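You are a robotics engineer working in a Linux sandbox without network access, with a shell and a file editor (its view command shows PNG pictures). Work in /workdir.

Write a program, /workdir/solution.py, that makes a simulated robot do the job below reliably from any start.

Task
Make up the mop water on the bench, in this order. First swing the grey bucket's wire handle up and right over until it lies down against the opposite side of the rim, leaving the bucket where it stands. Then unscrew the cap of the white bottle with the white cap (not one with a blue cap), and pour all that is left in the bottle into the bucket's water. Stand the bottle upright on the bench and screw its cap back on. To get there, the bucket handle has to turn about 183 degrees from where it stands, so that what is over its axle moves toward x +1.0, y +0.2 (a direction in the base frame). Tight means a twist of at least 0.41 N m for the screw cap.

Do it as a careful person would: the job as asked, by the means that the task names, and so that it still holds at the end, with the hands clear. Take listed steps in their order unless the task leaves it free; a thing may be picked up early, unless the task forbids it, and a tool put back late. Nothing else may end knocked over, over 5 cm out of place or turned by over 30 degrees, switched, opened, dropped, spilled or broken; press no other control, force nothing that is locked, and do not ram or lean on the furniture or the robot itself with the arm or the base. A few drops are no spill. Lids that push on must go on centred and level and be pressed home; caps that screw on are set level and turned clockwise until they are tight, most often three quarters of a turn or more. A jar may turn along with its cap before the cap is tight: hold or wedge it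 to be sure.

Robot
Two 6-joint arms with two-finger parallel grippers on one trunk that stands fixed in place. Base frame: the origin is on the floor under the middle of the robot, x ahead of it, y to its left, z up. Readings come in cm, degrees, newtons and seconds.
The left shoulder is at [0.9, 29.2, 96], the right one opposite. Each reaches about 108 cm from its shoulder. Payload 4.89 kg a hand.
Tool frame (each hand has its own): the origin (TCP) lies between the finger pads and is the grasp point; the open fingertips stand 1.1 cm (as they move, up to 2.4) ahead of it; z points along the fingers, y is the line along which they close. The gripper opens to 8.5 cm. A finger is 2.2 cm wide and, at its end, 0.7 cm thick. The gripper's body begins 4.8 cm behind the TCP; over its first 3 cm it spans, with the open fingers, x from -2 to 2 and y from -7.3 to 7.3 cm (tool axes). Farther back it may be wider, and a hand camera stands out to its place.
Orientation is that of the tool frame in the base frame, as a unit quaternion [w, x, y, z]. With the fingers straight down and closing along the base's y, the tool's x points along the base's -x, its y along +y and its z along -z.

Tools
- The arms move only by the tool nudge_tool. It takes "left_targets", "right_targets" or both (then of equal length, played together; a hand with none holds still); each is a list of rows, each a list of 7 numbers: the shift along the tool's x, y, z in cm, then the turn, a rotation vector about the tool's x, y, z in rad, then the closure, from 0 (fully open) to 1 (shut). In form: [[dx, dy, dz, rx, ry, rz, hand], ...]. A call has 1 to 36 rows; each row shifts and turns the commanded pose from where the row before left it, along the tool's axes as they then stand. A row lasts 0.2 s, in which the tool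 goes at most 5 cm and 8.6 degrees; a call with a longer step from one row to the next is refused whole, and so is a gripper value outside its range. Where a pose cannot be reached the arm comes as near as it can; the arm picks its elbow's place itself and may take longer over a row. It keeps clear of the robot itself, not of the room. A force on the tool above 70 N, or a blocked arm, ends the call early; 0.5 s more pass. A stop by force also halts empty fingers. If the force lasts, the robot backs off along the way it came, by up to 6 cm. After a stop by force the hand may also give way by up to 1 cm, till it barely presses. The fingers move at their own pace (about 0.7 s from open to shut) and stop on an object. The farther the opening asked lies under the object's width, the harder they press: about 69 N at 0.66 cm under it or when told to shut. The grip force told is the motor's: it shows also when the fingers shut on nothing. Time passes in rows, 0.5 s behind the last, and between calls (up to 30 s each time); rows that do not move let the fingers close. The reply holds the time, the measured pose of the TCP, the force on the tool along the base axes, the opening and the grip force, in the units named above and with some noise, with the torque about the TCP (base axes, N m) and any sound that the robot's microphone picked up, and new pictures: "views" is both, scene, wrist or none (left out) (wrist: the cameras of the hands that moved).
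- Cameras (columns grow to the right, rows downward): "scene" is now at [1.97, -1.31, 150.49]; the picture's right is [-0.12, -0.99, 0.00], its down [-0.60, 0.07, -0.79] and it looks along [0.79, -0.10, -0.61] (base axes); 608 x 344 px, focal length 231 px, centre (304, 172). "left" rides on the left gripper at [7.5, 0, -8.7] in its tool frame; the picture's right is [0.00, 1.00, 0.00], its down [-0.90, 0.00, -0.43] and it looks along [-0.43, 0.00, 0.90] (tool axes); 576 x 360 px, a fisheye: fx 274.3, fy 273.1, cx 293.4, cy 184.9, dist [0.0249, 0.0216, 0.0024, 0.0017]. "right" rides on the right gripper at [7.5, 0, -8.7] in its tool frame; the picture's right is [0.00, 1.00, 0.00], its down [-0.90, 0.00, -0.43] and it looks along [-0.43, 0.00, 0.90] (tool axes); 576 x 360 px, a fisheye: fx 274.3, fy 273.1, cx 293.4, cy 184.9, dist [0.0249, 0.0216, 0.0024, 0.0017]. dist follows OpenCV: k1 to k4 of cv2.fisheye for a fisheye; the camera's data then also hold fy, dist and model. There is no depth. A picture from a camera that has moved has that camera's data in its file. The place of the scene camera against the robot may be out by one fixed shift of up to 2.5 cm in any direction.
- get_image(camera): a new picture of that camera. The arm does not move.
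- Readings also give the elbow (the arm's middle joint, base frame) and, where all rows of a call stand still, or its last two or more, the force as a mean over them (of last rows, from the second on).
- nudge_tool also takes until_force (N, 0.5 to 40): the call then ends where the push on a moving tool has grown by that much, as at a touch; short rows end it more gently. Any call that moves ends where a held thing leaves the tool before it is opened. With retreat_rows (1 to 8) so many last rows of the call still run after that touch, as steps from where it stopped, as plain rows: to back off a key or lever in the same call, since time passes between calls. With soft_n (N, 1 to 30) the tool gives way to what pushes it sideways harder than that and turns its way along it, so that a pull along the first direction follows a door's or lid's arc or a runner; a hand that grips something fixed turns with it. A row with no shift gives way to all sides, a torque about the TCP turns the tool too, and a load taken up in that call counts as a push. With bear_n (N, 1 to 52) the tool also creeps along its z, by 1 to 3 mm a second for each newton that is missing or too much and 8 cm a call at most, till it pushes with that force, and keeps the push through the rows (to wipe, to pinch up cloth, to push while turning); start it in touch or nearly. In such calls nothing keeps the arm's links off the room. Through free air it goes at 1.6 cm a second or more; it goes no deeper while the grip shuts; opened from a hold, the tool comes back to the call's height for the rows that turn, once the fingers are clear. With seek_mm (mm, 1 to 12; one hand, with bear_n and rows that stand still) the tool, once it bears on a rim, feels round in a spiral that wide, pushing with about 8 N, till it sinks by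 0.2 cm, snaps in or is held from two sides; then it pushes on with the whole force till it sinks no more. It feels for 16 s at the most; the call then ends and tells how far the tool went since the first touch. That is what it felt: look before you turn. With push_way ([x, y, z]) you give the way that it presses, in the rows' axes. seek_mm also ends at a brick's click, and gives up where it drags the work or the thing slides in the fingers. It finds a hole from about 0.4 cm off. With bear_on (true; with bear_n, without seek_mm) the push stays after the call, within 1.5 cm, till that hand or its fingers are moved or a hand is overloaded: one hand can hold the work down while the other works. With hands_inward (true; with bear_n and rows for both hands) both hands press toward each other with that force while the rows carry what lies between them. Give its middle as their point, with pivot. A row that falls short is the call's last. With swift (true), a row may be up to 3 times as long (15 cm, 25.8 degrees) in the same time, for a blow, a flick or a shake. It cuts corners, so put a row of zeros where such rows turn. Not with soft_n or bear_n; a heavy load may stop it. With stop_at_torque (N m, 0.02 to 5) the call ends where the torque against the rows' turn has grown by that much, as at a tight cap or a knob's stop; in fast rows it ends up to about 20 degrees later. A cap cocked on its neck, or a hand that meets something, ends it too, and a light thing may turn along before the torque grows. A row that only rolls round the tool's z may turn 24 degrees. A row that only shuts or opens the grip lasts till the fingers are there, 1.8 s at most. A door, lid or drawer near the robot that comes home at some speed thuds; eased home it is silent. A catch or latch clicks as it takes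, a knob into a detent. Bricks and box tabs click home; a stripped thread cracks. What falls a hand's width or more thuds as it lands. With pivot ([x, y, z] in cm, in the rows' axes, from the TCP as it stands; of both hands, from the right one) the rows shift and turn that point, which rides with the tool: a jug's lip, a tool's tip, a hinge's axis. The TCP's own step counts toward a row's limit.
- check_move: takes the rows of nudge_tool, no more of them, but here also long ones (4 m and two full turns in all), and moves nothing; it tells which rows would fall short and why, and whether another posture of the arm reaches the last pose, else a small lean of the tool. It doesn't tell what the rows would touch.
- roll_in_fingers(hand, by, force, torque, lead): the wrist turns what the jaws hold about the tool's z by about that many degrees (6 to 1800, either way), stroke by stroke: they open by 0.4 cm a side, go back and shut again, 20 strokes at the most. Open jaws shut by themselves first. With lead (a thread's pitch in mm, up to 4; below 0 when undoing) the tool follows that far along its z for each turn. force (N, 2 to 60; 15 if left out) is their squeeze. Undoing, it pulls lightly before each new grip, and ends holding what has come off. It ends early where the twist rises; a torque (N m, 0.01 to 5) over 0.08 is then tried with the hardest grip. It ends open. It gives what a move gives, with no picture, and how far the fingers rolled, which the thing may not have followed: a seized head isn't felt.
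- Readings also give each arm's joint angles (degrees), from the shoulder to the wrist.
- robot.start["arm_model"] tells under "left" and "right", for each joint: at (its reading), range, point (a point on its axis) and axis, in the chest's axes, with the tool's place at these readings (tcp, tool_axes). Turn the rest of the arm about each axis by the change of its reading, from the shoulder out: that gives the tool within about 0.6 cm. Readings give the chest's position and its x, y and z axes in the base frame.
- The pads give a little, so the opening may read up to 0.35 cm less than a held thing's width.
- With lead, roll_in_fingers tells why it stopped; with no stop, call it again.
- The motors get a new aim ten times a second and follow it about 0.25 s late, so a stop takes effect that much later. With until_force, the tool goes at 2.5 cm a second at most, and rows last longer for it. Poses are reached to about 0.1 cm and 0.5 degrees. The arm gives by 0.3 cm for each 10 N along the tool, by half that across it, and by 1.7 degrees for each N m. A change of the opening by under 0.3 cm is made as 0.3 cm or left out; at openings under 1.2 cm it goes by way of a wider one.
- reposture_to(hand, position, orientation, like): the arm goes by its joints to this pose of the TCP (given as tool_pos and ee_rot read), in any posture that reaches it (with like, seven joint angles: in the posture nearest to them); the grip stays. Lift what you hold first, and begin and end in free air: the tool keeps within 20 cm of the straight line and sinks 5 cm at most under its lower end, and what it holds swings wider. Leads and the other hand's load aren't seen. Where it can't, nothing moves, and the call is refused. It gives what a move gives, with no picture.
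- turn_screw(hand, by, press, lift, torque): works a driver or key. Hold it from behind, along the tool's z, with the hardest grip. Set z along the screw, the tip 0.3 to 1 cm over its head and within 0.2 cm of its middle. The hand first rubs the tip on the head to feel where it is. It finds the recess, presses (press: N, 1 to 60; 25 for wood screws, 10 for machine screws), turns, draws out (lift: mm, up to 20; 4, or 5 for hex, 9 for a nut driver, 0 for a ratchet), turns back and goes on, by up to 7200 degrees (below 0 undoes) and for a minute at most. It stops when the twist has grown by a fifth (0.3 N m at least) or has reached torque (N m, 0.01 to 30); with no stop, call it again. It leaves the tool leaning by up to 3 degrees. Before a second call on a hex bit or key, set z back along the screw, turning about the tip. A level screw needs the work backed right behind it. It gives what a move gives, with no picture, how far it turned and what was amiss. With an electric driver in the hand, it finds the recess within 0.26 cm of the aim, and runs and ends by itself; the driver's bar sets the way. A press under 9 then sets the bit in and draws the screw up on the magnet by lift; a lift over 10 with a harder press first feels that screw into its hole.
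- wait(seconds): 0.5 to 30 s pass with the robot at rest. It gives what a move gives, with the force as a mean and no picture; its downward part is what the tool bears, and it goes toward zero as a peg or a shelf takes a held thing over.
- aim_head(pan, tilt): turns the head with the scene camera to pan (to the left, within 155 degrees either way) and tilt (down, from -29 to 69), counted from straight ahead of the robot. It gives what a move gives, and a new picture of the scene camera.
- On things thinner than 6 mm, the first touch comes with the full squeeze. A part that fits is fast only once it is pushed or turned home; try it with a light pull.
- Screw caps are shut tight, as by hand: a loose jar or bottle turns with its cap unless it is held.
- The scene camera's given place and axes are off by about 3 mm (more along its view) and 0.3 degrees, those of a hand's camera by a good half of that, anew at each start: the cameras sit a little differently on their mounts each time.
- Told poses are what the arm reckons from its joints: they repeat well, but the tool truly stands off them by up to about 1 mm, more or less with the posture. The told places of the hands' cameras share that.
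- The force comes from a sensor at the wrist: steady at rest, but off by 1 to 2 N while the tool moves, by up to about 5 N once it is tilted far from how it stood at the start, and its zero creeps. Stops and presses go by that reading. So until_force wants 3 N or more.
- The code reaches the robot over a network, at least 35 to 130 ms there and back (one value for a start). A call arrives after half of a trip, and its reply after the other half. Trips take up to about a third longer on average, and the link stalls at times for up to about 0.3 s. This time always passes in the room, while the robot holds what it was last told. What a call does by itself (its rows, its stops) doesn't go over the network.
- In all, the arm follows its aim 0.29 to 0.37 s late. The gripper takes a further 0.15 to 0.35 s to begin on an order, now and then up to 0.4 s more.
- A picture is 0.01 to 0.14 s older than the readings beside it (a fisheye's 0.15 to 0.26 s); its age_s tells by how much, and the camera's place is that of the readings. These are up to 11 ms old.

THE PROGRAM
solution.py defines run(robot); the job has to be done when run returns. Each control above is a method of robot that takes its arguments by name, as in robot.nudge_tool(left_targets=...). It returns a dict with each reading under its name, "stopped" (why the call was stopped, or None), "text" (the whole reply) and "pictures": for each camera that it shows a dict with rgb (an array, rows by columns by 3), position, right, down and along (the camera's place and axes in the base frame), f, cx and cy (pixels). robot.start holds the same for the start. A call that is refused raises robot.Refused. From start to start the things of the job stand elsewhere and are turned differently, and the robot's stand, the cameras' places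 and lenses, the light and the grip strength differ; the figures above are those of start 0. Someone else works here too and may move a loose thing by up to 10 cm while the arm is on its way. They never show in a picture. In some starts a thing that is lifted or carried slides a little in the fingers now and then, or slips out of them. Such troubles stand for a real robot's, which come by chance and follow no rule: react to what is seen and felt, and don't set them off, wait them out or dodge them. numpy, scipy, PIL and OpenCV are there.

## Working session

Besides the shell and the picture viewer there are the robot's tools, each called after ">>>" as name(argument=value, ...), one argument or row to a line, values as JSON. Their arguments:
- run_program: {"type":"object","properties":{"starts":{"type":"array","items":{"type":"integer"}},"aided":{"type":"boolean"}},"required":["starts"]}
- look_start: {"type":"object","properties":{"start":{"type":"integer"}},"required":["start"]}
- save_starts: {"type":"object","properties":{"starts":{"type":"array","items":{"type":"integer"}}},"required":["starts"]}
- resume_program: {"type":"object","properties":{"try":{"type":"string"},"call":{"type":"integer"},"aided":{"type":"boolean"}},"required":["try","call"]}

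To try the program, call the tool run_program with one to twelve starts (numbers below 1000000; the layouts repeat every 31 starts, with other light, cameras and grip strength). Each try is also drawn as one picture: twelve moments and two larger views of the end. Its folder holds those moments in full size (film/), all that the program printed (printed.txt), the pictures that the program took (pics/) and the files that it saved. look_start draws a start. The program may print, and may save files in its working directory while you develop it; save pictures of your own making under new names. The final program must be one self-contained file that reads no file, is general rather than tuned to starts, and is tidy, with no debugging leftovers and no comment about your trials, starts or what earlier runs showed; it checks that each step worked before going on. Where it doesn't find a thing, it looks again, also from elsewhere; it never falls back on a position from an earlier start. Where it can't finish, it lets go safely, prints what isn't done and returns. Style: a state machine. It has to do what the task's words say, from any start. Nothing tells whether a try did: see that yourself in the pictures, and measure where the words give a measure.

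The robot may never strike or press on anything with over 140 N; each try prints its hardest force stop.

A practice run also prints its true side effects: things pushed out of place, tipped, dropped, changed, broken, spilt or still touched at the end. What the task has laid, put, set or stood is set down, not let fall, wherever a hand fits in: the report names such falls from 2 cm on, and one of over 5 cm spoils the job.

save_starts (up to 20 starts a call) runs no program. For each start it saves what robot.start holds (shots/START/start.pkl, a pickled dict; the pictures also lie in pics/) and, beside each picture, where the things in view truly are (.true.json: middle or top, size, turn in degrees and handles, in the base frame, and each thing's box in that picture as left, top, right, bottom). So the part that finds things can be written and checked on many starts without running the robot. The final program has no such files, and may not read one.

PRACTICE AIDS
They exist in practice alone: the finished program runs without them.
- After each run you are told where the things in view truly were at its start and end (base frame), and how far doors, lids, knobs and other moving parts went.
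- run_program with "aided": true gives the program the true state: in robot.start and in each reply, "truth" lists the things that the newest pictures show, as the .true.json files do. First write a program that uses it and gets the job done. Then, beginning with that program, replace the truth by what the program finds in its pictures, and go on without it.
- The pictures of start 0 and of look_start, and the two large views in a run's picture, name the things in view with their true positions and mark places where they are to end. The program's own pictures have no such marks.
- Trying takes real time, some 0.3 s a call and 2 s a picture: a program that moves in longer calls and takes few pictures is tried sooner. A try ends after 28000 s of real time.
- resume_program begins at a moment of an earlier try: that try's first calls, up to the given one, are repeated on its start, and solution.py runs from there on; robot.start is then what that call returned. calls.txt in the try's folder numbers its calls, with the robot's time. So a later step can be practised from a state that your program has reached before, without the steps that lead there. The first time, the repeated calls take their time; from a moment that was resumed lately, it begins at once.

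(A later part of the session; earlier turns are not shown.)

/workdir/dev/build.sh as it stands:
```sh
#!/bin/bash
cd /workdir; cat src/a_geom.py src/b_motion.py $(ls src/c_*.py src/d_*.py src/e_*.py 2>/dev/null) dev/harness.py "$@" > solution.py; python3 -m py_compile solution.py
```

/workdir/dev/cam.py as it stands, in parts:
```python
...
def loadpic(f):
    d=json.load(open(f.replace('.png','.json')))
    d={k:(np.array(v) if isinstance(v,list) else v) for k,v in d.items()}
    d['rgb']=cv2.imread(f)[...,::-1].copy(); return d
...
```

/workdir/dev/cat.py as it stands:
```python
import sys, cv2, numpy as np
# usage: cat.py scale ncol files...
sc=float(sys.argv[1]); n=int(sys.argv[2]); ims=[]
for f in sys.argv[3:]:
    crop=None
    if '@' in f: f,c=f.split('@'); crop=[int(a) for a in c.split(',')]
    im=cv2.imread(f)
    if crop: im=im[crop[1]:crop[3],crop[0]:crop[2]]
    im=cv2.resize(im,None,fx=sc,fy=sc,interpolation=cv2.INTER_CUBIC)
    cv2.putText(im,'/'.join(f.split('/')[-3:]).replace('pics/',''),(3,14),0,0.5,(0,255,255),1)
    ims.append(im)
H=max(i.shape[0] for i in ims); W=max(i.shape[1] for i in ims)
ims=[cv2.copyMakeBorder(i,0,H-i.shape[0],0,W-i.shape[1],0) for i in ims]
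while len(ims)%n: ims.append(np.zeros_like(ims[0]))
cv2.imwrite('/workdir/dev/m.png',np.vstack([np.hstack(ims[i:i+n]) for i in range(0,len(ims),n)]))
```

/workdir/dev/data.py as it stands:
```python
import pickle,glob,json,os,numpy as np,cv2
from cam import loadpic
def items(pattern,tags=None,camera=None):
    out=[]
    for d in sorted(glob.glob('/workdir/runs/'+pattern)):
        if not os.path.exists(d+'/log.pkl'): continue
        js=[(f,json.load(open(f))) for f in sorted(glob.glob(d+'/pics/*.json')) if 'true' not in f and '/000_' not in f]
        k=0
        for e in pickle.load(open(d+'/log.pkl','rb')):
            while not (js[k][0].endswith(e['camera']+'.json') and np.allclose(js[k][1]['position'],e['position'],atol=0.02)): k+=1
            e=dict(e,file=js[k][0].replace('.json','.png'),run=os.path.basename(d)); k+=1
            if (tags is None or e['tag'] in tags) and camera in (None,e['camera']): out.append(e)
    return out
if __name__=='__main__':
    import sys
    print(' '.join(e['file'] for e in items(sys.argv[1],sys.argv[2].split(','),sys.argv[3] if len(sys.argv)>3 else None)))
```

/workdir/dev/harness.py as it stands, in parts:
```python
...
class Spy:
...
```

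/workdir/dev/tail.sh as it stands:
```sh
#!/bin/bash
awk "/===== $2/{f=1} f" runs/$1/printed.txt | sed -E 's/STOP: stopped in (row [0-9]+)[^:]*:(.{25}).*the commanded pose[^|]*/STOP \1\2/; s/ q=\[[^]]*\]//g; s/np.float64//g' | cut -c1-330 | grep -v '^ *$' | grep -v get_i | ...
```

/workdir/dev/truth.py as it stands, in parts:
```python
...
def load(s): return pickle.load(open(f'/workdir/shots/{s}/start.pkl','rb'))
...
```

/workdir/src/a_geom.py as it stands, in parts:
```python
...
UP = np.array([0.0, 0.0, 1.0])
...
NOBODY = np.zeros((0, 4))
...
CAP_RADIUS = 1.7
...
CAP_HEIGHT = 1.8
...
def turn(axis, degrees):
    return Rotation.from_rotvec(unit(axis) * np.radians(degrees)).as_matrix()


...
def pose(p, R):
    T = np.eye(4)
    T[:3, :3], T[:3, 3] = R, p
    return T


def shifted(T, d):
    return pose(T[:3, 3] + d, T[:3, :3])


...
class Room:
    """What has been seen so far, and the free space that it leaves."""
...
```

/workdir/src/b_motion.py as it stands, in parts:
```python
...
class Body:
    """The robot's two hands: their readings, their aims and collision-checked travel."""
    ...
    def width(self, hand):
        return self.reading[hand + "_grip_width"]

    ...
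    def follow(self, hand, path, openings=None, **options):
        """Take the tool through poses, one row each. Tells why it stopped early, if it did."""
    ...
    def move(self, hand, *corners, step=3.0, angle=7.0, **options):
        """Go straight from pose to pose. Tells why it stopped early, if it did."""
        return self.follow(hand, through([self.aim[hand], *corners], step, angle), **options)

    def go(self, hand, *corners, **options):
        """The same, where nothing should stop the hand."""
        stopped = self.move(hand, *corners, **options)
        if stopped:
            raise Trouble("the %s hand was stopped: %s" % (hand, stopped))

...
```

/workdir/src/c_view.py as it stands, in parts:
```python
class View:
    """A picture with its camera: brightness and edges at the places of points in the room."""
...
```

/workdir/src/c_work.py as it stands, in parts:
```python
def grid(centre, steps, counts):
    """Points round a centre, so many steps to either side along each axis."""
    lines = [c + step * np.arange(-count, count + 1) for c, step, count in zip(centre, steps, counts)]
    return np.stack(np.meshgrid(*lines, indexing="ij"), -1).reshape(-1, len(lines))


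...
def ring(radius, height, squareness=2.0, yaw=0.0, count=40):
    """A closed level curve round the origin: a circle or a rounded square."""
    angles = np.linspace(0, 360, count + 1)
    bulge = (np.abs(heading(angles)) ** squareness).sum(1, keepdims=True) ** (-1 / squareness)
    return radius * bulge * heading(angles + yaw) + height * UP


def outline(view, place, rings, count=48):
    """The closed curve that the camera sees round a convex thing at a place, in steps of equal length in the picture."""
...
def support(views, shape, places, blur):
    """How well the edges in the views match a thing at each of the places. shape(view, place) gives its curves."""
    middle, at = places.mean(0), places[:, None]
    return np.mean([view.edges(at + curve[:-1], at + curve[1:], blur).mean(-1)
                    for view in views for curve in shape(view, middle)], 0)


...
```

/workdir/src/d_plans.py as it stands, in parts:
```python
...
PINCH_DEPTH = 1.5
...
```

```bash
cd /workdir && cat dev/harness.py; ls runs/026_start230 runs/026_start230/pics | tr '\n' ' ' | cut -c1-3000; cat dev/e9.py
```

```text
import pickle as _pickle
np.set_printoptions(precision=2, suppress=True, linewidth=200)


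_MODEL = {'left': {'at': [17.78, -10.15, 0.0, 62.44, 52.29, 90.0, 17.78], 'range': [[-170.0, 170.0], [-95.0, 112.0], [0.0, 0.0], [2.0, 164.0], [-66.0, 273.0], [-170.0, 170.0], [-175.0, 175.0]], 'point': [[6.0, 42.0, 0.0], [1.79, 28.86, 0.0], [1.79, 28.86, 0.0], [-1.34, 43.62, 41.84], [28.19, 34.15, 65.81], [24.31, 22.05, 65.81], [33.83, 19.0, 55.81]], 'axis': [[0.0, 0.0, -1.0], [0.3054, 0.9522, 0.0], [0.0, 0.0, 0.0], [0.3054, 0.9522, 0.0], [-0.3054, -0.9522, 0.0], [0.9522, -0.3054, -0.0001], [0.0001, 0.0, 1.0]], 'slides': [False, False, False, False, False, False, False], 'tcp': [33.83, 19.0, 41.6], 'tool_axes': [[-1.0, 0.0, 0.0001], [0.0, 1.0, 0.0], [-0.0001, 0.0, -1.0]]}, 'right': {'at': [25.04, -2.02, 0.0, 55.56, 53.53, 89.99, 25.05], 'range': [[-170.0, 170.0], [-95.0, 112.0], [0.0, 0.0], [2.0, 164.0], [-66.0, 273.0], [-170.0, 170.0], [-175.0, 175.0]], 'point': [[6.0, -42.0, 0.0], [0.16, -29.5, 0.0], [0.16, -29.5, 0.0], [4.35, -42.0, 42.47], [32.92, -28.65, 65.76], [27.54, -17.14, 65.76], [36.6, -12.91, 55.76]], 'axis': [[0.0, 0.0, 1.0], [-0.4233, 0.906, 0.0], [0.0, 0.0, 0.0], [-0.4233, 0.906, 0.0], [0.4233, -0.906, 0.0], [-0.906, -0.4233, 0.0003], [-0.0003, 0.0001, -1.0]], 'slides': [False, False, False, False, False, False, False], 'tcp': [36.59, -12.91, 41.56], 'tool_axes': [[-1.0, 0.0001, 0.0003], [0.0001, 1.0, 0.0001], [-0.0003, 0.0001, -1.0]]}}


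_TAG=['']; _LOG=[]
def tag(t): _TAG[0]=t; print('==',t)
class Spy:
    def __init__(self, robot, verbose=True):
        self._r = robot; self.start = robot.start; self.Refused = robot.Refused; self.n = 0; self.verbose = verbose; self.last=robot.start
        if 'arm_model' not in self.start: self.start = dict(self.start, arm_model=_MODEL); print('(model added)')
        self.truth = {t['name']: t for t in robot.start.get('truth', [])}

    def __getattr__(self, name):
        f = getattr(self._r, name)

        def call(**kw):
            rep = f(**kw); self.n += 1
            now={t['name']: t for t in rep.get('truth', []) or []}; self.truth.update(now)
            if 'left_tool_pos' in rep: self.last=rep
            hs = [h for h in ('left', 'right') if h + '_targets' in kw or kw.get('hand') == h]
            if name == 'wait': hs = ['left', 'right']
            opts = {k: v for k, v in kw.items() if not k.endswith('targets') and k not in ('views', 'position', 'orientation', 'like')}
            s = f"   #{self.n} {name[:5]} {opts if opts else ''} t={rep.get('t')}"
            for h in hs:
                s += f" {h[0].upper()}x{len(kw.get(h + '_targets', []))} p={rep[h + '_tool_pos']} F={rep[h + '_force']} T={rep[h + '_wrist_torque']} w={rep[h + '_grip_width']} g={rep[h + '_grip_force']} q={[round(a) for a in rep[h + '_joint angles']]}".replace(', ',',')
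            known = ('t:', 'left_', 'right_', 'chest', 'head pan', 'stops so far', 'left joints allow', 'right joints allow','taken')
            extra = [l for l in rep.get('text', '').split('\n') if l and not l.startswith(known)]
            if rep.get('stopped'): s += ' STOP: ' + str(rep['stopped'])
            if extra: s += ' || ' + ' | '.join(e for e in extra if e != rep.get('stopped'))[:600]
            if name=='get_image':
                c=kw['camera']
                _LOG.append(dict(n=self.n,tag=_TAG[0],camera=c,position=np.array(rep['pictures'][c]['position']).tolist(),truth=dict(self.truth),now=list(now),
                                 reading={k:v for k,v in self.last.items() if k.startswith(('left_','right_'))}))
                _pickle.dump(_LOG,open('log.pkl','wb'))
                for k,t in now.items():
                    if k=='bucket handle': s+=f" H{t['now']}"
                    elif k in ('bucket','neutral cleaner bottle','screw cap'): s+=f" {k.split()[-1]}{t['centre']} y{t['yaw']} t{t['tilt']}".replace(', ',',')
            if self.verbose and not (name=="wait" and kw["seconds"]==0.5): print(s)
            return rep
        return call
runs/026_start230: calls.txt film film.png log.pkl pics printed.txt solution.py  runs/026_start230/pics: 000_left.json 000_left.png 000_right.json 000_right.png 000_scene.json 000_scene.png 003_left.json 003_left.png 007_right.json 007_right.png 012_left.json 012_left.png 026_left.json 026_left.png 030_right.json 030_right.png 035_right.json 035_right.png 041_left.json 041_left.png 045_right.json 045_right.png 051_right.json 051_right.png 064_right.json 064_right.png 074_right.json 074_right.png 081_right.json 081_right.png 084_right.json 084_right.png 100_scene.json 100_scene.png 104_left.json 104_left.png 118_left.json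 118_left.png 123_left.json 123_left.png 130_right.json 130_right.png 134_right.json 134_right.png 153_right.json 153_right.png 156_right.json 156_right.png 166_scene.json 166_scene.png 167_left.json 167_left.png 168_right.json 168_right.png 
def run(robot):
    r=Spy(robot,verbose=False); b=Body(r,Room()); b.opening['right']=6.0
    def see():
        r.get_image(camera='scene'); t=r.truth['neutral cleaner bottle']; return np.array(t['centre']),t['tilt'],t['yaw']
    b.grip('right',8.5); k=0
    c,t,y=see(); R=pinching(c,wrap(y,90))[:3,:3]; T=pose([c[0],c[1],106],R)
    b.go('right',shifted(T,4*UP),T,step=1.5); print(b.move('right',shifted(T,-7*UP),step=0.25,until_force=4),b.pose('right')[:3,3]); r.get_image(camera='right')
    b.go('right',shifted(T,2*UP),step=1.5)
    for z,err,ye in [(103.2,0.4,5),(103.2,-0.4,-5),(103.6,0.4,8),(103.6,-0.4,-8),(102.8,0.5,0),(102.8,-0.5,0),(103.2,0.4,5),(103.2,-0.4,-5),(103.2,0.,12),(103.2,0,-12)]:
        c,t,y=see(); k+=1; s=1 if k%2 else -1
        R=pinching(c,wrap(y,90)+ye)[:3,:3]
        T=pose([c[0]+0.3,c[1]-err,z],R); b.go('right',pose([*T[:2,3],109.5],R),step=1.5); st=b.move('right',T,step=0.5,until_force=5)
        b.grip('right',0); w0=b.width('right'); g=b.reading['right_grip_force']
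        R=turn(UP,-38*s)@R; U=pose([c[0]+s*8,c[1]+s*8,z+0.8],R)
        b.go('right',shifted(T,0.8*UP),step=0.4); st2=b.move('right',U,step=1,angle=4); w1=b.width('right')
        b.move('right',shifted(b.aim['right'],-3*UP),step=0.3,until_force=5); c1,t1,_=see(); z1=b.pose('right')[2,3]
        b.grip('right',8.5); c2,t2,y2=see()
        print(z,err,ye,st,st2,'g',g,'w',w0,w1,'down',z1,c1-U[:3,3],t1,'open',c2-c1,t2,wrap(y2-y+38*s),flush=True)
        if np.abs(c2-c1).max()>0.6: print('STUCK'); break
        b.go('right',backed(b.aim['right'],6.5),step=1.5)
    print(' '*3000)
```

```bash
cd /workdir/dev && cat > s1.py <<'E'
from data import *
from scipy.spatial.transform import Rotation as Ro
import collections
out=collections.defaultdict(list)
for e in items('02[0-9]*',['seat_cap'],'right'):
    t=e['truth'].get('screw cap'); r=e['reading']; w,*x=r['right_ee_rot']; R=Ro.from_quat([*x,w]).as_matrix()
    d=(np.array(t['centre'])-r['right_tool_pos'])@R if t else None
    out[e['run']].append((r['right_grip_width'],'screw cap' in e['now'],None if t is None else (np.round(d,2).tolist(),t['tilt'])))
for k,v in out.items(): print(k,v)
E
python3 s1.py | cut -c1-200 | tail -50; python3 cat.py 1.3 2 ../runs/026_start230/pics/{130,134,153,156}_right.png
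```

```text
020_start168 [(3.38, False, None), (3.38, False, None)]
020_start171 [(3.4, False, None), (3.35, False, None)]
020_start177 [(3.36, False, None), (3.36, False, None)]
020_start180 [(3.4, False, None), (3.4, False, None)]
020_start182 [(3.35, False, None), (3.35, False, None)]
020_start184 [(3.37, False, None), (3.37, False, None)]
020_start186 [(3.39, False, None), (3.39, False, None)]
024_start168 [(3.31, False, None), (3.31, False, None)]
024_start170 [(3.33, False, None), (3.33, False, None)]
024_start201 [(3.36, False, None), (3.36, False, None)]
024_start202 [(3.4, False, None)]
024_start203 [(3.39, False, None), (3.39, False, None)]
024_start204 [(3.36, False, None), (3.36, False, None)]
024_start205 [(3.33, False, None), (3.33, False, None)]
024_start206 [(3.39, False, None), (3.39, False, None)]
024_start207 [(3.35, False, None), (3.35, False, None)]
024_start213 [(3.36, False, None), (3.36, False, None)]
024_start215 [(3.37, False, None), (3.37, False, None)]
024_start216 [(3.31, False, None), (3.31, False, None)]
025_start202 [(3.4, False, None), (3.4, False, None)]
025_start217 [(3.36, False, None), (3.36, False, None)]
025_start218 [(3.36, False, None), (3.36, False, None)]
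025_start219 [(3.33, False, None), (3.33, False, None)]
025_start220 [(3.36, False, None), (3.36, False, None)]
025_start221 [(3.35, False, None), (3.35, False, None)]
025_start222 [(3.36, False, None), (3.36, False, None)]
025_start223 [(3.35, False, None), (3.35, False, None)]
025_start224 [(3.37, False, None), (3.37, False, None)]
025_start225 [(3.41, False, None), (3.35, False, None)]
025_start226 [(3.36, False, None), (3.36, False, None)]
025_start227 [(3.37, False, None), (3.37, False, None)]
026_start229 [(3.4, False, None), (3.4, False, None)]
026_start230 [(3.37, False, None), (3.33, False, None)]
026_start231 [(3.35, False, None), (3.35, False, None)]
026_start232 [(3.32, False, None), (3.32, False, None)]
026_start239 [(3.37, False, None), (3.37, False, None)]
026_start240 [(3.4, False, None), (3.4, False, None)]
026_start241 [(3.32, False, None), (3.32, False, None)]
026_start242 [(3.4, False, None), (3.4, False, None)]
026_start243 [(3.39, False, None), (3.39, False, None)]
026_start245 [(3.37, False, None), (3.37, False, None)]
026_start247 [(3.31, False, None), (3.31, False, None)]
```

View /workdir/dev/m.png

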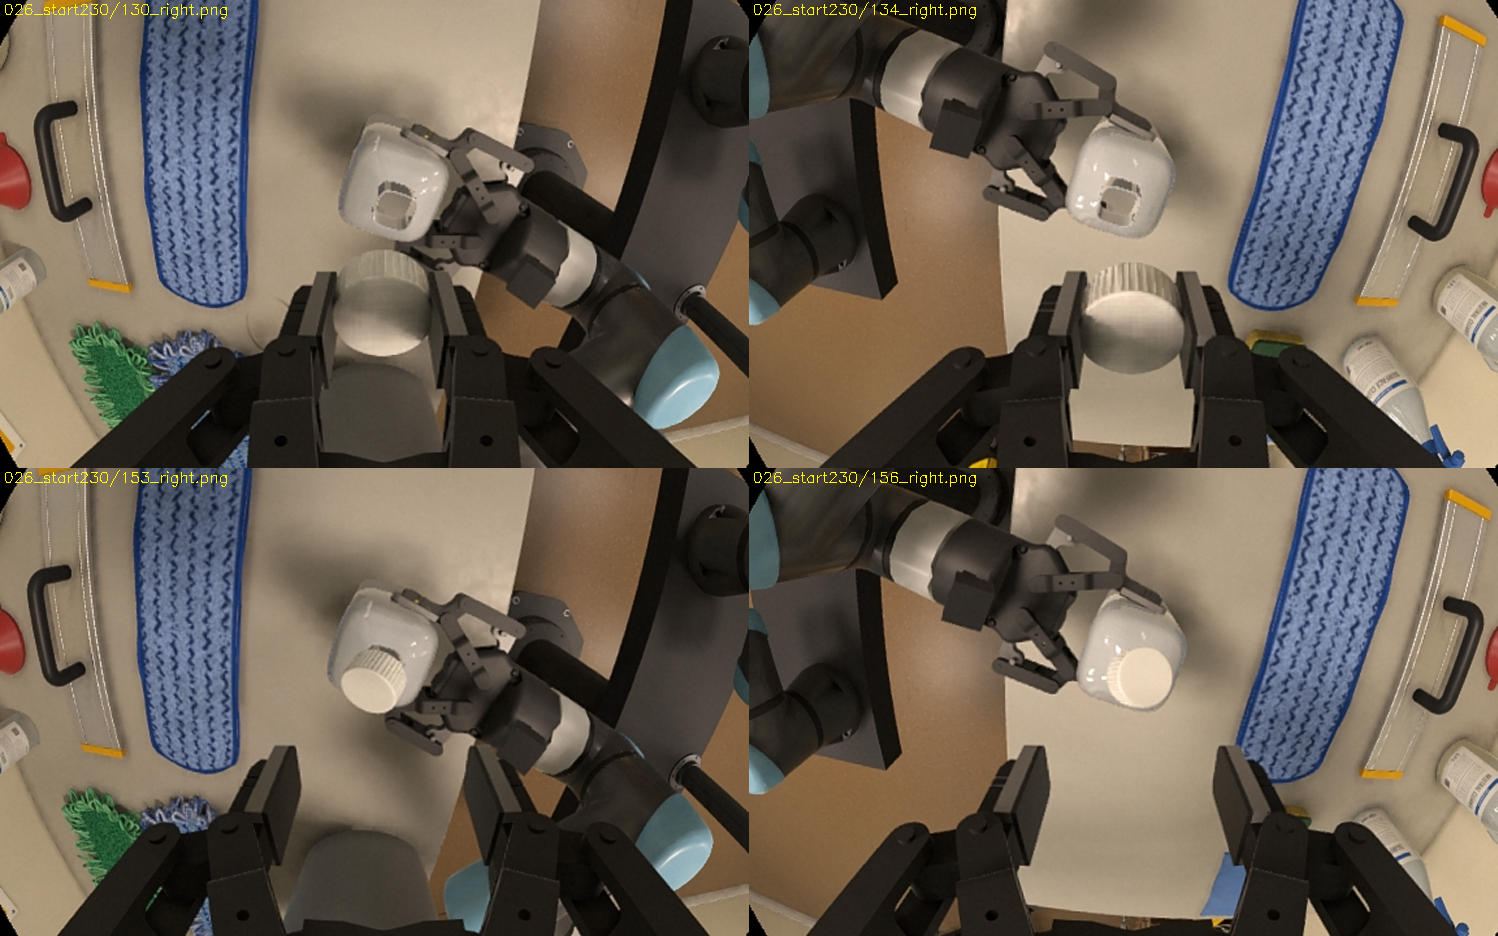

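```bash
cd /workdir/dev && cat cam.py | head -30; cat > lib.py <<'E'
import glob
exec(''.join(open(f).read() for f in sorted(glob.glob('/workdir/src/*.py'))))
from data import items
from cam import loadpic
def handpose(r,h):
    w,*x=r[h+'_ee_rot']; return pose(r[h+'_tool_pos'],Rotation.from_quat([*x,w]).as_matrix())
np.set_printoptions(precision=2,suppress=True,linewidth=200)
E
cat > s2.py <<'E'
from lib import *
import time
def find_held_cap(view, T):
    found=[]
    for tilt in range(-30,31,5):
        R=T[:3,:3]@turn([0,1,0],tilt)
        top,low=(ring(CAP_RADIUS,h)@R.T for h in (-CAP_HEIGHT/2+0.1,CAP_HEIGHT/2))
        shape=lambda view,place:[outline(view,place,[top,low],64),top]
        local=grid([0,0,PINCH_DEPTH],[0.1]*3,[12,0,12]); places=T[:3,3]+local@T[:3,:3].T
        s=support([view],shape,places,1.5)
        found.append((s.max(),tilt,local[s.argmax()]))
    return max(found,key=lambda f:f[0]),found[6]
if __name__=='__main__':
  for e in items('02[0-9]*',['seat_cap'],'right'):
    v=View(loadpic(e['file']),NOBODY); b,z=find_held_cap(v,handpose(e['reading'],'right'))
    print(e['run'],e['file'][-13:-10],round(b[0],2),b[1],b[2],'|',round(z[0],2),z[2])
E
time python3 s2.py | awk '{printf "%s%s", $0, (NR%2? "   ":"\n")}' | sed 's/_start/_/g' | cut -c1-220
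```

```text
import json, cv2, numpy as np
def loadpic(f):
    d=json.load(open(f.replace('.png','.json')))
    d={k:(np.array(v) if isinstance(v,list) else v) for k,v in d.items()}
    d['rgb']=cv2.imread(f)[...,::-1].copy(); return d
def project(pic,P):
    P=np.asarray(P,float); d=P-pic['position']
    x,y,z=d@pic['right'],d@pic['down'],d@pic['along']
    if 'dist' in pic:
        r=np.hypot(x,y)+1e-9; th=np.arctan2(r,z); k=pic['dist']; t2=th*th
        s=th*(1+t2*(k[0]+t2*(k[1]+t2*(k[2]+t2*k[3]))))/r
        return np.stack([pic['cx']+pic['f']*x*s,pic['cy']+pic['fy']*y*s],-1)
    return np.stack([pic['cx']+pic['f']*x/z,pic['cy']+pic['f']*y/z],-1)
def ray(pic,uv):
    uv=np.asarray(uv,float)
    x=(uv[...,0]-pic['cx'])/pic['f']; y=(uv[...,1]-pic['cy'])/pic.get('fy',pic['f'])
    if 'dist' in pic:
        rd=np.hypot(x,y)+1e-9; th=rd.copy(); k=pic['dist']
        for _ in range(12):
            t2=th*th; th=rd/(1+t2*(k[0]+t2*(k[1]+t2*(k[2]+t2*k[3]))))
        x,y,z=x/rd*np.sin(th),y/rd*np.sin(th),np.cos(th)
    else: z=np.ones_like(x)
    d=x[...,None]*pic['right']+y[...,None]*pic['down']+z[...,None]*pic['along']
    return d/np.linalg.norm(d,axis=-1,keepdims=True)
def plane(pic,o,u,v,half,res,grid=1.0):
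    a=np.arange(-half[0],half[0],res); b=np.arange(-half[1],half[1],res)
    P=np.array(o,float)+a[None,:,None]*np.array(u,float)+b[:,None,None]*np.array(v,float)
    uv=project(pic,P).astype(np.float32)
    im=cv2.remap(pic['rgb'],uv[...,0],uv[...,1],cv2.INTER_CUBIC)
    if grid:
020_168 161 0.45 0 [-0.2  0.   1.7] | 0.45 [-0.2  0.   1.7]   020_168 164 0.44 0 [-0.2  0.   1.8] | 0.44 [-0.2  0.   1.8]
020_171 146 0.42 5 [0.3 0.  1.2] | 0.39 [0.2 0.  1.3]   020_171 150 0.39 0 [0.1 0.  1.4] | 0.39 [0.1 0.  1.4]
020_177 135 0.4 5 [0.3 0.  1. ] | 0.36 [0.2 0.  1.1]   020_177 138 0.28 5 [0.4 0.  0.8] | 0.26 [0.  0.  1.3]
020_180 125 0.42 5 [0.1 0.  1.3] | 0.41 [-0.1  0.   1.5]   020_180 129 0.36 0 [-0.2  0.   1.7] | 0.36 [-0.2  0.   1.7]
020_182 120 0.45 -25 [0.6 0.  0.8] | 0.41 [0.  0.  1.3]   020_182 123 0.37 0 [0.  0.  1.3] | 0.37 [0.  0.  1.3]
020_184 125 0.46 -25 [0.8 0.  1. ] | 0.46 [0.  0.  1.8]   020_184 129 0.47 0 [0.2 0.  1.7] | 0.47 [0.2 0.  1.7]
020_186 124 0.43 -25 [0.4 0.  1.2] | 0.4 [-0.3  0.   1.8]   020_186 127 0.38 5 [0.2 0.  1.3] | 0.37 [0.  0.  1.5]
024_168 124 0.45 -30 [0.4 0.  1.1] | 0.41 [-0.2  0.   1.7]   024_168 128 0.42 0 [-0.2  0.   1.7] | 0.42 [-0.2  0.   1.7]
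024_170 141 0.34 15 [0.6 0.  0.7] | 0.3 [0.5 0.  0.8]   024_170 145 0.25 5 [0.5 0.  1. ] | 0.23 [0.4 0.  1.1]
024_201 133 0.44 -25 [0.4 0.  1.4] | 0.39 [-0.2  0.   1.9]   024_201 137 0.41 0 [-0.1  0.   1.8] | 0.41 [-0.1  0.   1.8]
024_202 148 0.17 25 [-1.   0.   0.3] | 0.15 [1.2 0.  1.1]   024_203 124 0.45 -30 [0.3 0.  1. ] | 0.42 [-0.3  0.   1.6]
024_203 128 0.41 5 [0.3 0.  1. ] | 0.39 [-0.1  0.   1.5]   024_204 107 0.44 0 [0.1 0.  1.1] | 0.44 [0.1 0.  1.1]
024_204 111 0.44 0 [0.  0.  1.3] | 0.44 [0.  0.  1.3]   024_205 125 0.4 5 [0.3 0.  0.7] | 0.35 [0.2 0.  0.8]
024_205 129 0.32 5 [0.4 0.  0.9] | 0.3 [0.1 0.  1.2]   024_206 125 0.38 15 [0.5 0.  0.9] | 0.33 [0.3 0.  1.2]
024_206 129 0.28 -30 [0.3 0.  1.6] | 0.25 [0.3 0.  1.4]   024_207 107 0.35 15 [-0.5  0.   0.3] | 0.3 [-0.6  0.   0.5]
024_207 110 0.28 -30 [0.1 0.  1.6] | 0.23 [0.2 0.  1.2]   024_213 121 0.45 0 [0.1 0.  1.2] | 0.45 [0.1 0.  1.2]
024_213 124 0.34 0 [0.  0.  1.4] | 0.34 [0.  0.  1.4]   024_215 125 0.46 -30 [0.4 0.  1.1] | 0.46 [-0.2  0.   1.6]
024_215 128 0.47 0 [-0.2  0.   1.7] | 0.47 [-0.2  0.   1.7]   024_216 108 0.45 5 [0.3 0.  0.4] | 0.44 [0.1 0.  0.6]
024_216 111 0.43 0 [-0.1  0.   0.3] | 0.43 [-0.1  0.   0.3]   025_202 131 0.43 -25 [0.5 0.  1. ] | 0.42 [-0.1  0.   1.5]
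025_202 135 0.4 0 [-0.1  0.   1.6] | 0.4 [-0.1  0.   1.6]   025_217 130 0.45 5 [0.2 0.  0.8] | 0.42 [0.  0.  1.1]
025_217 134 0.31 5 [0.3 0.  0.7] | 0.3 [-0.1  0.   1.2]   025_218 124 0.46 -25 [0.7 0.  0.9] | 0.43 [0.1 0.  1.4]
025_218 128 0.43 5 [0.5 0.  1. ] | 0.43 [0.2 0.  1.4]   025_219 124 0.42 -30 [0.3 0.  1.2] | 0.41 [-0.2  0.   1.6]
025_219 128 0.45 0 [-0.3  0.   1.8] | 0.45 [-0.3  0.   1.8]   025_220 120 0.43 -25 [0.7 0.  0.9] | 0.4 [0.2 0.  1.3]
025_220 124 0.35 0 [0.1 0.  1.5] | 0.35 [0.1 0.  1.5]   025_221 124 0.39 10 [0.4 0.  1. ] | 0.34 [0.2 0.  1.3]
025_221 128 0.31 5 [0.5 0.  0.9] | 0.28 [-0.2  0.   1.7]   025_222 126 0.42 -25 [0.4 0.  1.3] | 0.38 [-0.2  0.   1.8]
025_222 130 0.41 0 [-0.1  0.   1.8] | 0.41 [-0.1  0.   1.8]   025_223 124 0.4 -30 [0.4 0.  1.2] | 0.36 [0.  0.  1.5]
025_223 128 0.38 5 [0.5 0.  0.9] | 0.35 [0.4 0.  1. ]   025_224 108 0.4 -30 [0.7 0.  1.2] | 0.32 [0.4 0.  1.4]
025_224 112 0.37 5 [0.7 0.  1. ] | 0.33 [0.5 0.  1.2]   025_225 121 0.42 -25 [0.4 0.  1.5] | 0.4 [-0.2  0.   2. ]
025_225 125 0.38 0 [-0.1  0.   2. ] | 0.38 [-0.1  0.   2. ]   025_226 125 0.41 -30 [0.4 0.  1. ] | 0.39 [-0.2  0.   1.5]
025_226 129 0.43 0 [-0.1  0.   1.4] | 0.43 [-0.1  0.   1.4]   025_227 124 0.43 -25 [0.7 0.  0.9] | 0.42 [0.1 0.  1.4]
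025_227 128 0.41 0 [0.1 0.  1.6] | 0.41 [0.1 0.  1.6]   026_229 124 0.47 -30 [0.5 0.  1. ] | 0.43 [-0.1  0.   1.6]
026_229 128 0.41 0 [0.  0.  1.6] | 0.41 [0.  0.  1.6]   026_230 130 0.43 -25 [0.7 0.  1. ] | 0.39 [0.2 0.  1.4]
026_230 134 0.45 0 [0.2 0.  0.5] | 0.45 [0.2 0.  0.5]   026_231 108 0.39 -30 [0.4 0.  1.1] | 0.33 [-0.1  0.   1.5]
026_231 111 0.43 0 [0.  0.  1.4] | 0.43 [0.  0.  1.4]   026_232 139 0.41 5 [0.3 0.  1. ] | 0.39 [0.1 0.  1.3]
026_232 143 0.34 5 [0.6 0.  0.7] | 0.33 [0.  0.  1.4]   026_239 121 0.42 -30 [0.6 0.  1.3] | 0.37 [0.1 0.  1.8]
026_239 125 0.36 5 [0.3 0.  1.5] | 0.34 [0.1 0.  1.7]   026_240 125 0.44 -30 [0.6 0.  1. ] | 0.4 [0.2 0.  1.3]
026_240 129 0.44 5 [0.4 0.  1.1] | 0.43 [0.2 0.  1.3]   026_241 125 0.46 5 [0.3 0.  0.4] | 0.42 [0.2 0.  0.5]
026_241 129 0.35 5 [0.5 0.  0.4] | 0.32 [0.3 0.  0.6]   026_242 126 0.39 -30 [0.6 0.  1.1] | 0.37 [0.  0.  1.7]
026_242 130 0.42 0 [-0.1  0.   1.8] | 0.42 [-0.1  0.   1.8]   026_243 125 0.43 -30 [0.5 0.  1.2] | 0.36 [0.  0.  1.6]
026_243 129 0.41 0 [-0.1  0.   1.7] | 0.41 [-0.1  0.   1.7]   026_245 126 0.41 5 [0.1 0.  1.3] | 0.37 [0.  0.  1.4]
026_245 130 0.28 5 [0.3 0.  1. ] | 0.26 [0.  0.  1.4]   026_247 108 0.47 5 [0.5 0.  0.9] | 0.45 [0.2 0.  1.3]
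026_247 111 0.33 5 [0.5 0.  0.8] | 0.32 [0.6 0.  2.1]   
real	0m11.989s
user	0m11.808s
sys	0m0.325s
```

```bash
cd /workdir/dev && cat > s3.py <<'E'
from lib import *
import re
ims=[]
for e in items('02[456]*',['seat_cap'],'right'):
    im=cv2.imread(e['file'])[170:310,235:355].copy(); cv2.putText(im,e['run'][-3:],(2,12),0,0.45,(0,255,255),1); ims.append(im)
while len(ims)%14: ims.append(ims[0]*0)
cv2.imwrite('m.png',np.vstack([np.hstack(ims[i:i+14]) for i in range(0,len(ims),14)]))
for d in sorted(glob.glob('/workdir/runs/02[456]*')):
    t=open(d+'/printed.txt').read()
    if '===== seat_cap' not in t: continue
    f=float(re.search(r'> felt (\S+)',t).group(1)); s=t.split('===== seat_cap')[1].split('=====')[0]
    o=[]
    for l in s.split('\n'):
        if 'until_force' in l or 'seek' in l:
            p=eval(re.search(r'p=(\[[^]]*\])',l).group(1)); o.append('%s %.2f %s'%('seek' if 'seek' in l else 'down',p[2]-(f+0.6),'STOP' in l))
    print(d[-3:],o,end=' ; ')
E
python3 s3.py; grep -h seek_mm ../runs/026_start231/printed.txt | cut -c1-900
```

```text
168 ['down 1.37 True', 'seek 0.18 True'] ; 170 ['down 1.59 True', 'seek 0.41 True'] ; 201 ['down 1.54 True', 'seek 0.41 False'] ; 202 [] ; 203 ['down 1.49 True', 'seek 0.29 True'] ; 204 ['down 1.49 True', 'seek 0.32 True'] ; 205 ['down -0.34 False'] ; 206 ['down 1.60 True', 'seek 0.41 True'] ; 207 ['down 0.36 True'] ; 213 ['down 1.14 True', 'seek -0.07 True'] ; 215 ['down 1.59 True', 'seek 0.37 True'] ; 216 ['down -0.27 False'] ; 202 ['down 1.48 True', 'seek 0.26 True'] ; 217 ['down -0.04 True'] ; 218 ['down 0.37 True'] ; 219 ['down 0.38 True'] ; 220 ['down 0.36 True'] ; 221 ['down 0.37 True'] ; 222 ['down 0.38 True'] ; 223 ['down 1.44 True', 'seek 0.26 True'] ; 224 ['down 1.54 True', 'seek 0.34 True'] ; 225 ['down 1.61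 True', 'seek 0.38 True'] ; 226 ['down 1.63 True', 'seek 0.43 True'] ; 227 ['down 0.34 True'] ; 229 ['down 0.38 True'] ; 230 ['down 0.69 True'] ; 231 ['down 1.51 True', 'seek 0.31 True'] ; 232 ['down -0.09 False'] ; 239 ['down 1.63 True', 'seek 0.41 True'] ; 240 ['down 0.44 True'] ; 241 ['down -0.26 False'] ; 242 ['down 1.61 True', 'seek 0.37 True'] ; 243 ['down 1.51 True', 'seek 0.33 True'] ; 245 ['down 1.60 True', 'seek 0.37 True'] ; 247 ['down 1.36 True', 'seek 0.16 True'] ;    #92 nudge {'bear_n': 10, 'seek_mm': 4} t=250.2 Rx10 p=[60.7,-18.49,108.34] F=[0.4,1.2,1.6] T=[-0.1,0.03,0.01] w=3.35 g=63.7 q=[10,12,0,85,97,90,0] STOP: stopped in row 10 (right hand): it sank and bears again, or is held from two sides; the commanded pose is now the measured one || the right tool went since the first touch: [0.13, -0.05, -1.17]
```

View /workdir/dev/m.png

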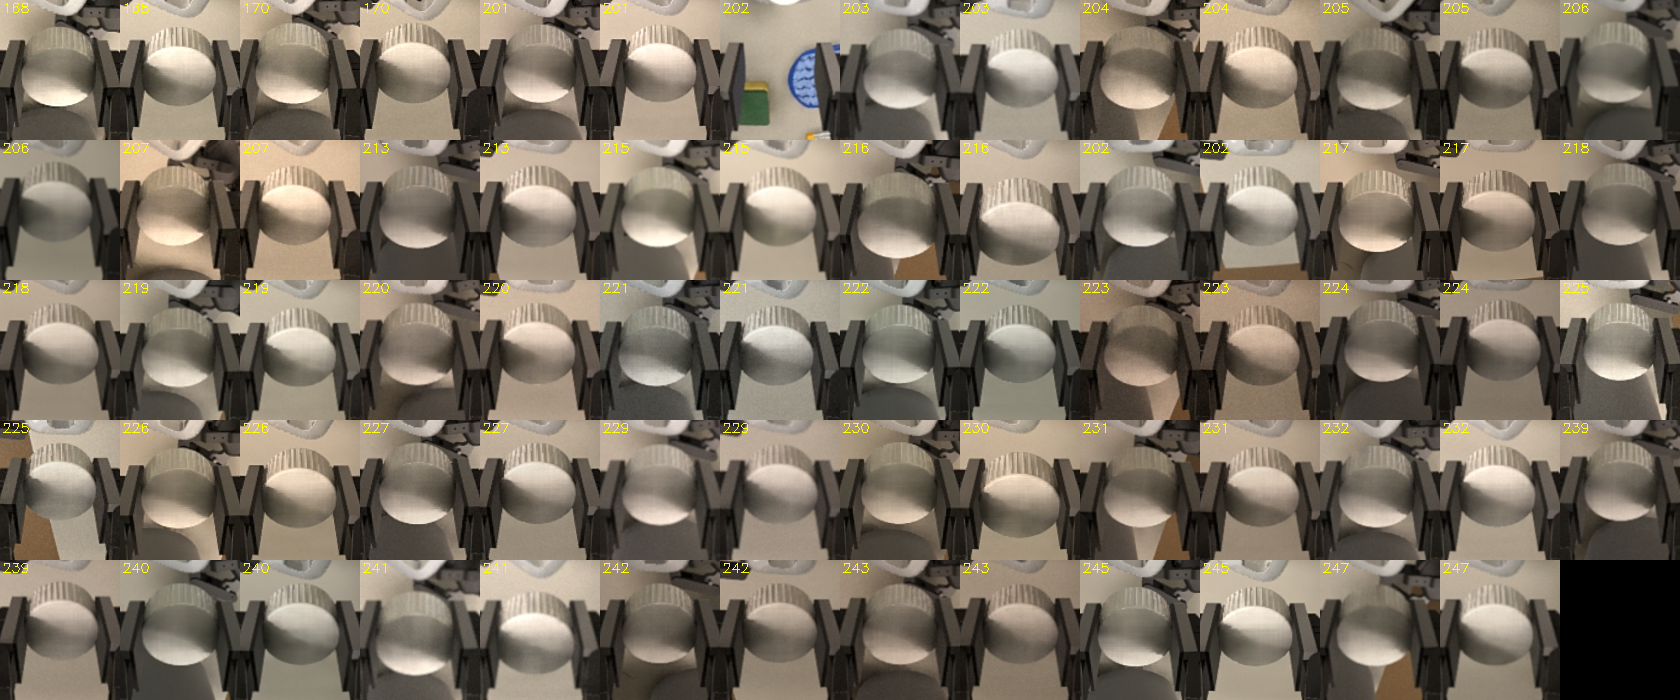

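```bash
cd /workdir && sed -n '1,6p;128,142p' runs/026_start230/calls.txt | cut -c1-150; wc -l runs/026_start230/calls.txt; grep -n "" runs/026_start229/calls.txt | tail -32 | cut -c1-110; dev/tail.sh 026_start229 seat_cap 12
```

```text
1 2.0 s nudge_tool
2 3.0 s wait
3 3.1 s get_image
4 5.2 s nudge_tool
5 6.2 s wait
6 6.3 s get_image
128 432.7 s nudge_tool
129 434.9 s nudge_tool
130 436.8 s nudge_tool
131 440.3 s nudge_tool
132 441.4 s nudge_tool
133 443.2 s nudge_tool
134 445.5 s nudge_tool
135 447.1 s nudge_tool
136 447.1 s get_image
137 447.2 s get_image
138 447.3 s get_image
139 448.8 s nudge_tool
140 450.6 s nudge_tool
141 452.1 s nudge_tool
142 453.6 s nudge_tool
147 runs/026_start230/calls.txt
92:92 252.4 s wait
93:93 252.5 s get_image
94:94 256.5 s nudge_tool
95:95 258.0 s nudge_tool
96:96 258.9 s nudge_tool
97:97 261.0 s nudge_tool
98:98 262.8 s nudge_tool
99:99 263.9 s wait
100:100 263.9 s get_image
101:101 267.1 s nudge_tool
102:102 268.2 s wait
103:103 268.2 s get_image
104:104 270.1 s nudge_tool
105:105 272.0 s nudge_tool
106:106 275.3 s nudge_tool
107:107 276.6 s nudge_tool
108:108 277.5 s nudge_tool
109:109 306.9 s roll_in_fingers
110:110 308.1 s nudge_tool
111:111 309.4 s nudge_tool
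112:112 311.3 s nudge_tool
113:113 314.7 s nudge_tool
114:114 315.8 s nudge_tool
115:115 317.4 s nudge_tool
116:116 319.7 s nudge_tool
117:117 321.0 s nudge_tool
118:118 323.6 s nudge_tool
119:119 324.7 s wait
120:120 324.7 s get_image
121:121 334.5 s nudge_tool
122:122 339.8 s nudge_tool
123:123 343.9 s nudge_tool
===== seat_cap
   #98 nudge  t=262.8 Rx6 p=[64.26,-27.34,118.07] F=[0.3,0.2,0.4] T=[-0.05,0.05,0.03] w=3.4 g=67.9
   #101 nudge  t=267.1 Rx12 p=[64.27,-27.34,118.07] F=[0.3,0.0,0.7] T=[-0.01,0.05,0.02] w=3.4 g=67.5
   #104 nudge  t=270.1 Rx6 p=[64.27,-27.34,118.07] F=[0.4,0.4,0.5] T=[-0.07,0.06,0.02] w=3.4 g=68.4
  > find_bottle (array([ 64.49, -27.33,  86.02]), (79.5), (0.48536026165879226))
   #105 nudge  t=272.0 Rx5 p=[64.45,-27.38,111.09] F=[0.6,0.4,0.7] T=[-0.04,0.1,0.03] w=3.4 g=67.5
   #106 nudge {'until_force': 5} t=275.3 Rx14 p=[64.44,-27.34,108.5] F=[0.5,0.0,1.7] T=[-0.12,0.08,0.02] w=3.4 g=67.4 STOP row 14 the force on the tool ch|| 
   #107 nudge  t=276.6 Rx1 p=[64.44,-27.35,108.5] F=[0.0,0.3,0.4] T=[-0.06,0.02,0.02] w=4.64 g=0.0
   #108 nudge  t=277.5 Rx1 p=[64.45,-27.34,108.39] F=[0.5,0.5,0.5] T=[-0.07,0.09,0.01] w=4.64 g=0.0
===== tighten_cap
   #109 roll_ {'hand': 'right', 'by': 720, 'force': 30, 'lead': 3, 'torque': 0.8} t=306.9 Rx0 p=[64.47,-27.38,108.14] F=[0.4,0.7,0.1] T=[-0.13,0.05,0.03] w=5.05 g=0.0 STOP: the twist at the wrist rose to the torque asked for || fingers rolled: 278.0 | strokes: 4 | stopped: the twist at the wrist rose to the torque asked for
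   #110 nudge  t=308.1 Rx1 p=[64.47,-27.38,108.15] F=[0.0,0.5,0.0] T=[-0.09,-0.01,0.03] w=6.05 g=0.0
```

```bash
cd /workdir && cat > dev/e10.py <<'E'
def run(robot):
    r=Spy(robot,verbose=False); b=Body(r,Room()); b.opening['right']=0; b.opening['left']=0
    P=b.aim['right'].copy(); z0=P[2,3]
    def seek(w):
        t=b.reading['t']; s=b.follow('right',[b.aim['right']]*10,bear_n=10,seek_mm=w)
        print('   seek',w,round(b.reading['t']-t,1),'s',np.round(b.pose('right')[:3,3]-P[:3,3],2),b.width('right'),(s or 'None')[30:110],[l for l in b.reading['text'].split('\n') if 'touch' in l or 'felt' in l])
    seek(4); seek(8)
    for d in [(0.3,0),(0,-0.5),(-0.7,0),(0.5,0.5),(0,1.0)]:
        b.go('right',pose([*b.aim['right'][:2,3],z0+2.7],P[:3,:3]),step=0.5)
        Q=shifted(P,[*d,0]); b.go('right',shifted(Q,2.7*UP),step=0.5)
        s=b.move('right',shifted(Q,-1.5*UP),step=0.25,until_force=5); print(d,'touch',round(b.pose('right')[2,3]-z0,2),bool(s))
        seek(4); seek(8)
        if b.pose('right')[2,3]>z0+0.5: seek(12)
    print(' '*3000)
E
dev/build.sh dev/e10.py
```

```text
(no output)
```

>>> resume_program(
  try="026_start229",
  call=106,
)

```text
start 229: the program ran to its end; ended at 524 s after 29 calls; force stops 0; side effects: flask neutral is still touched; flask neutral/cap is still touched; picture: runs/027_start229/film.png
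truly, at the start (base frame, cm): bucket handle middle [57.3, 0.4, 109.8], turned to 93.0 degrees (shut 93.0, open -93.0); neutral cleaner bottle middle [64.1, -21.5, 96.6], turned 146.0 degrees; bucket middle [62.3, 12.7, 99.2], turned -22.0 degrees; screw cap middle [64.1, -21.5, 106.6], turned 146.0 degrees
truly, at the end (base frame, cm): bucket handle middle [67.3, 25.0, 109.8], turned to -93.0 degrees (shut 93.0, open -93.0); neutral cleaner bottle middle [64.6, -27.4, 96.6], turned 170.0 degrees; bucket middle [62.3, 12.7, 99.2], turned -22.0 degrees; pad bench top top [92.3, 10.0, 86.0], turned -90.0 degrees; screw cap middle [65.7, -26.8, 108.1], turned -8.0 degrees; damp mop pad middle [88.0, -19.0, 86.5], its own corners [[81.9, 0.9, 86.5], [80.6, -38.4, 86.5], [94.1, -38.9, 86.5], [95.4, 0.4, 86.5]], 100% lying open; glove drawer middle [69.0, -45.7, 71.9], slid to 0.0 (shut 0.0, open 40.0); sponge middle [91.0, -50.0, 87.6]; hand mop frame middle [107.0, -18.0, 90.2], turned -89.0 degrees
truly, parts that move: bucket handle turns from 93 (shut) to -93 (open) degrees: 93 at the start, -93 to 93 on the way, -93 at the end; brush drawer slides from 0 (shut) to 400 (open) mm: 0 at the start, 0 to 0 on the way, 0 at the end; glove drawer slides from 0 (shut) to 400 (open) mm: 0 at the start, 0 to 0 on the way, 0 at the end
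```

```bash
cd /workdir && grep -v '^ *$' runs/027_start229/printed.txt | cut -c1-260
```

```text
   seek 4 17.3 s [-0.04 -0.03  0.  ] 3.4  ['the right tool went since the first touch: [-0.04, -0.02, 0.01]']
   seek 8 16.9 s [-0.01  0.07  0.  ] 3.4  ['the right tool went since the first touch: [0.03, 0.1, -0.01]']
(0.3, 0) touch 1.2 True
   seek 4 6.2 s [ 0.   -0.01  0.  ] 3.4 : it sank and bears again, or is held from two sides; the commanded pose is now  ['the right tool went since the first touch: [-0.24, 0.06, -1.17]']
   seek 8 17.2 s [0.12 0.12 0.01] 3.4  ['the right tool went since the first touch: [0.11, 0.13, 0.02]']
(0, -0.5) touch 1.2 True
   seek 4 10.8 s [ 0.15 -0.01  0.01] 3.4 : it sank and bears again, or is held from two sides; the commanded pose is now  ['the right tool went since the first touch: [0.13, 0.55, -1.18]']
   seek 8 17.3 s [0.17 0.12 0.02] 3.4  ['the right tool went since the first touch: [0.06, 0.12, 0.02]']
(-0.7, 0) touch 1.22 True
   seek 4 17.3 s [-0.72  0.05  1.19] 3.4  ['the right tool went since the first touch: [-0.05, 0.01, -0.01]']
   seek 8 16.9 s [-0.9  -0.61  1.19] 3.4  ['the right tool went since the first touch: [-0.17, -0.65, 0.0]']
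   seek 12 16.8 s [-0.96 -1.22  1.17] 3.4  ['the right tool went since the first touch: [-0.08, -0.62, 0.0]']
(0.5, 0.5) touch 1.2 True
   seek 4 17.3 s [0.49 0.42 1.18] 3.4  ['the right tool went since the first touch: [-0.02, -0.08, 0.01]']
   seek 8 16.9 s [0.11 0.05 0.  ] 3.4 : it sank and bears again, or is held from two sides; the commanded pose is now  ['the right tool went since the first touch: [-0.38, -0.4, -1.16]']
(0, 1.0) touch 1.2 True
   seek 4 17.3 s [0.   0.91 1.17] 3.4  ['the right tool went since the first touch: [0.02, -0.07, -0.02]']
   seek 8 16.9 s [0.62 0.75 1.16] 3.4  ['the right tool went since the first touch: [0.61, -0.17, 0.01]']
   seek 12 16.8 s [1.25 0.57 1.16] 3.4  ['the right tool went since the first touch: [0.63, -0.16, -0.01]']
```

```bash
cd /workdir && ls shots | wc -l; python3 - <<'E'
import json,glob,collections,numpy as np
D=collections.defaultdict(list)
for d in glob.glob('shots/*'):
    T={}
    for f in glob.glob(d+'/**/*.true.json',recursive=True):
        j=json.load(open(f)); j=j if isinstance(j,list) else j.get('things',j)
        for t in j: T[t['name']]=t
    if 'bucket' not in T: continue
    b=np.array(T['bucket']['centre'])
    for k,t in T.items():
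        c=t.get('centre',t.get('top'))
        if c is not None: D[k].append((np.array(c)-[b[0],b[1],86],t.get('size')))
for k,v in D.items():
    a=np.array([x[0] for x in v]); print(k,len(v),a.min(0).round(0),a.max(0).round(0),v[0][1])
E
cd dev; python3 cat.py 1.3 2 $(python3 data.py 026_start228 recover) $(python3 data.py 026_start228 find_bottle | cut -d' ' -f1)
```

```text
40
bucket handle 40 [-13. -13.  24.] [13. -2. 24.] None
neutral cleaner bottle 40 [ -7. -50.  11.] [ 13. -22.  11.] [6.8, 6.8, 21.2]
bucket 40 [ 0.  0. 13.] [ 0.  0. 13.] [28.0, 27.6, 26.5]
screw cap 15 [ -7. -50.  21.] [  4. -22.  21.] [3.4, 3.4, 1.8]
pad bench top 11 [ 28. -12.   0.] [32. -7.  0.] [176.0, 82.0]
```

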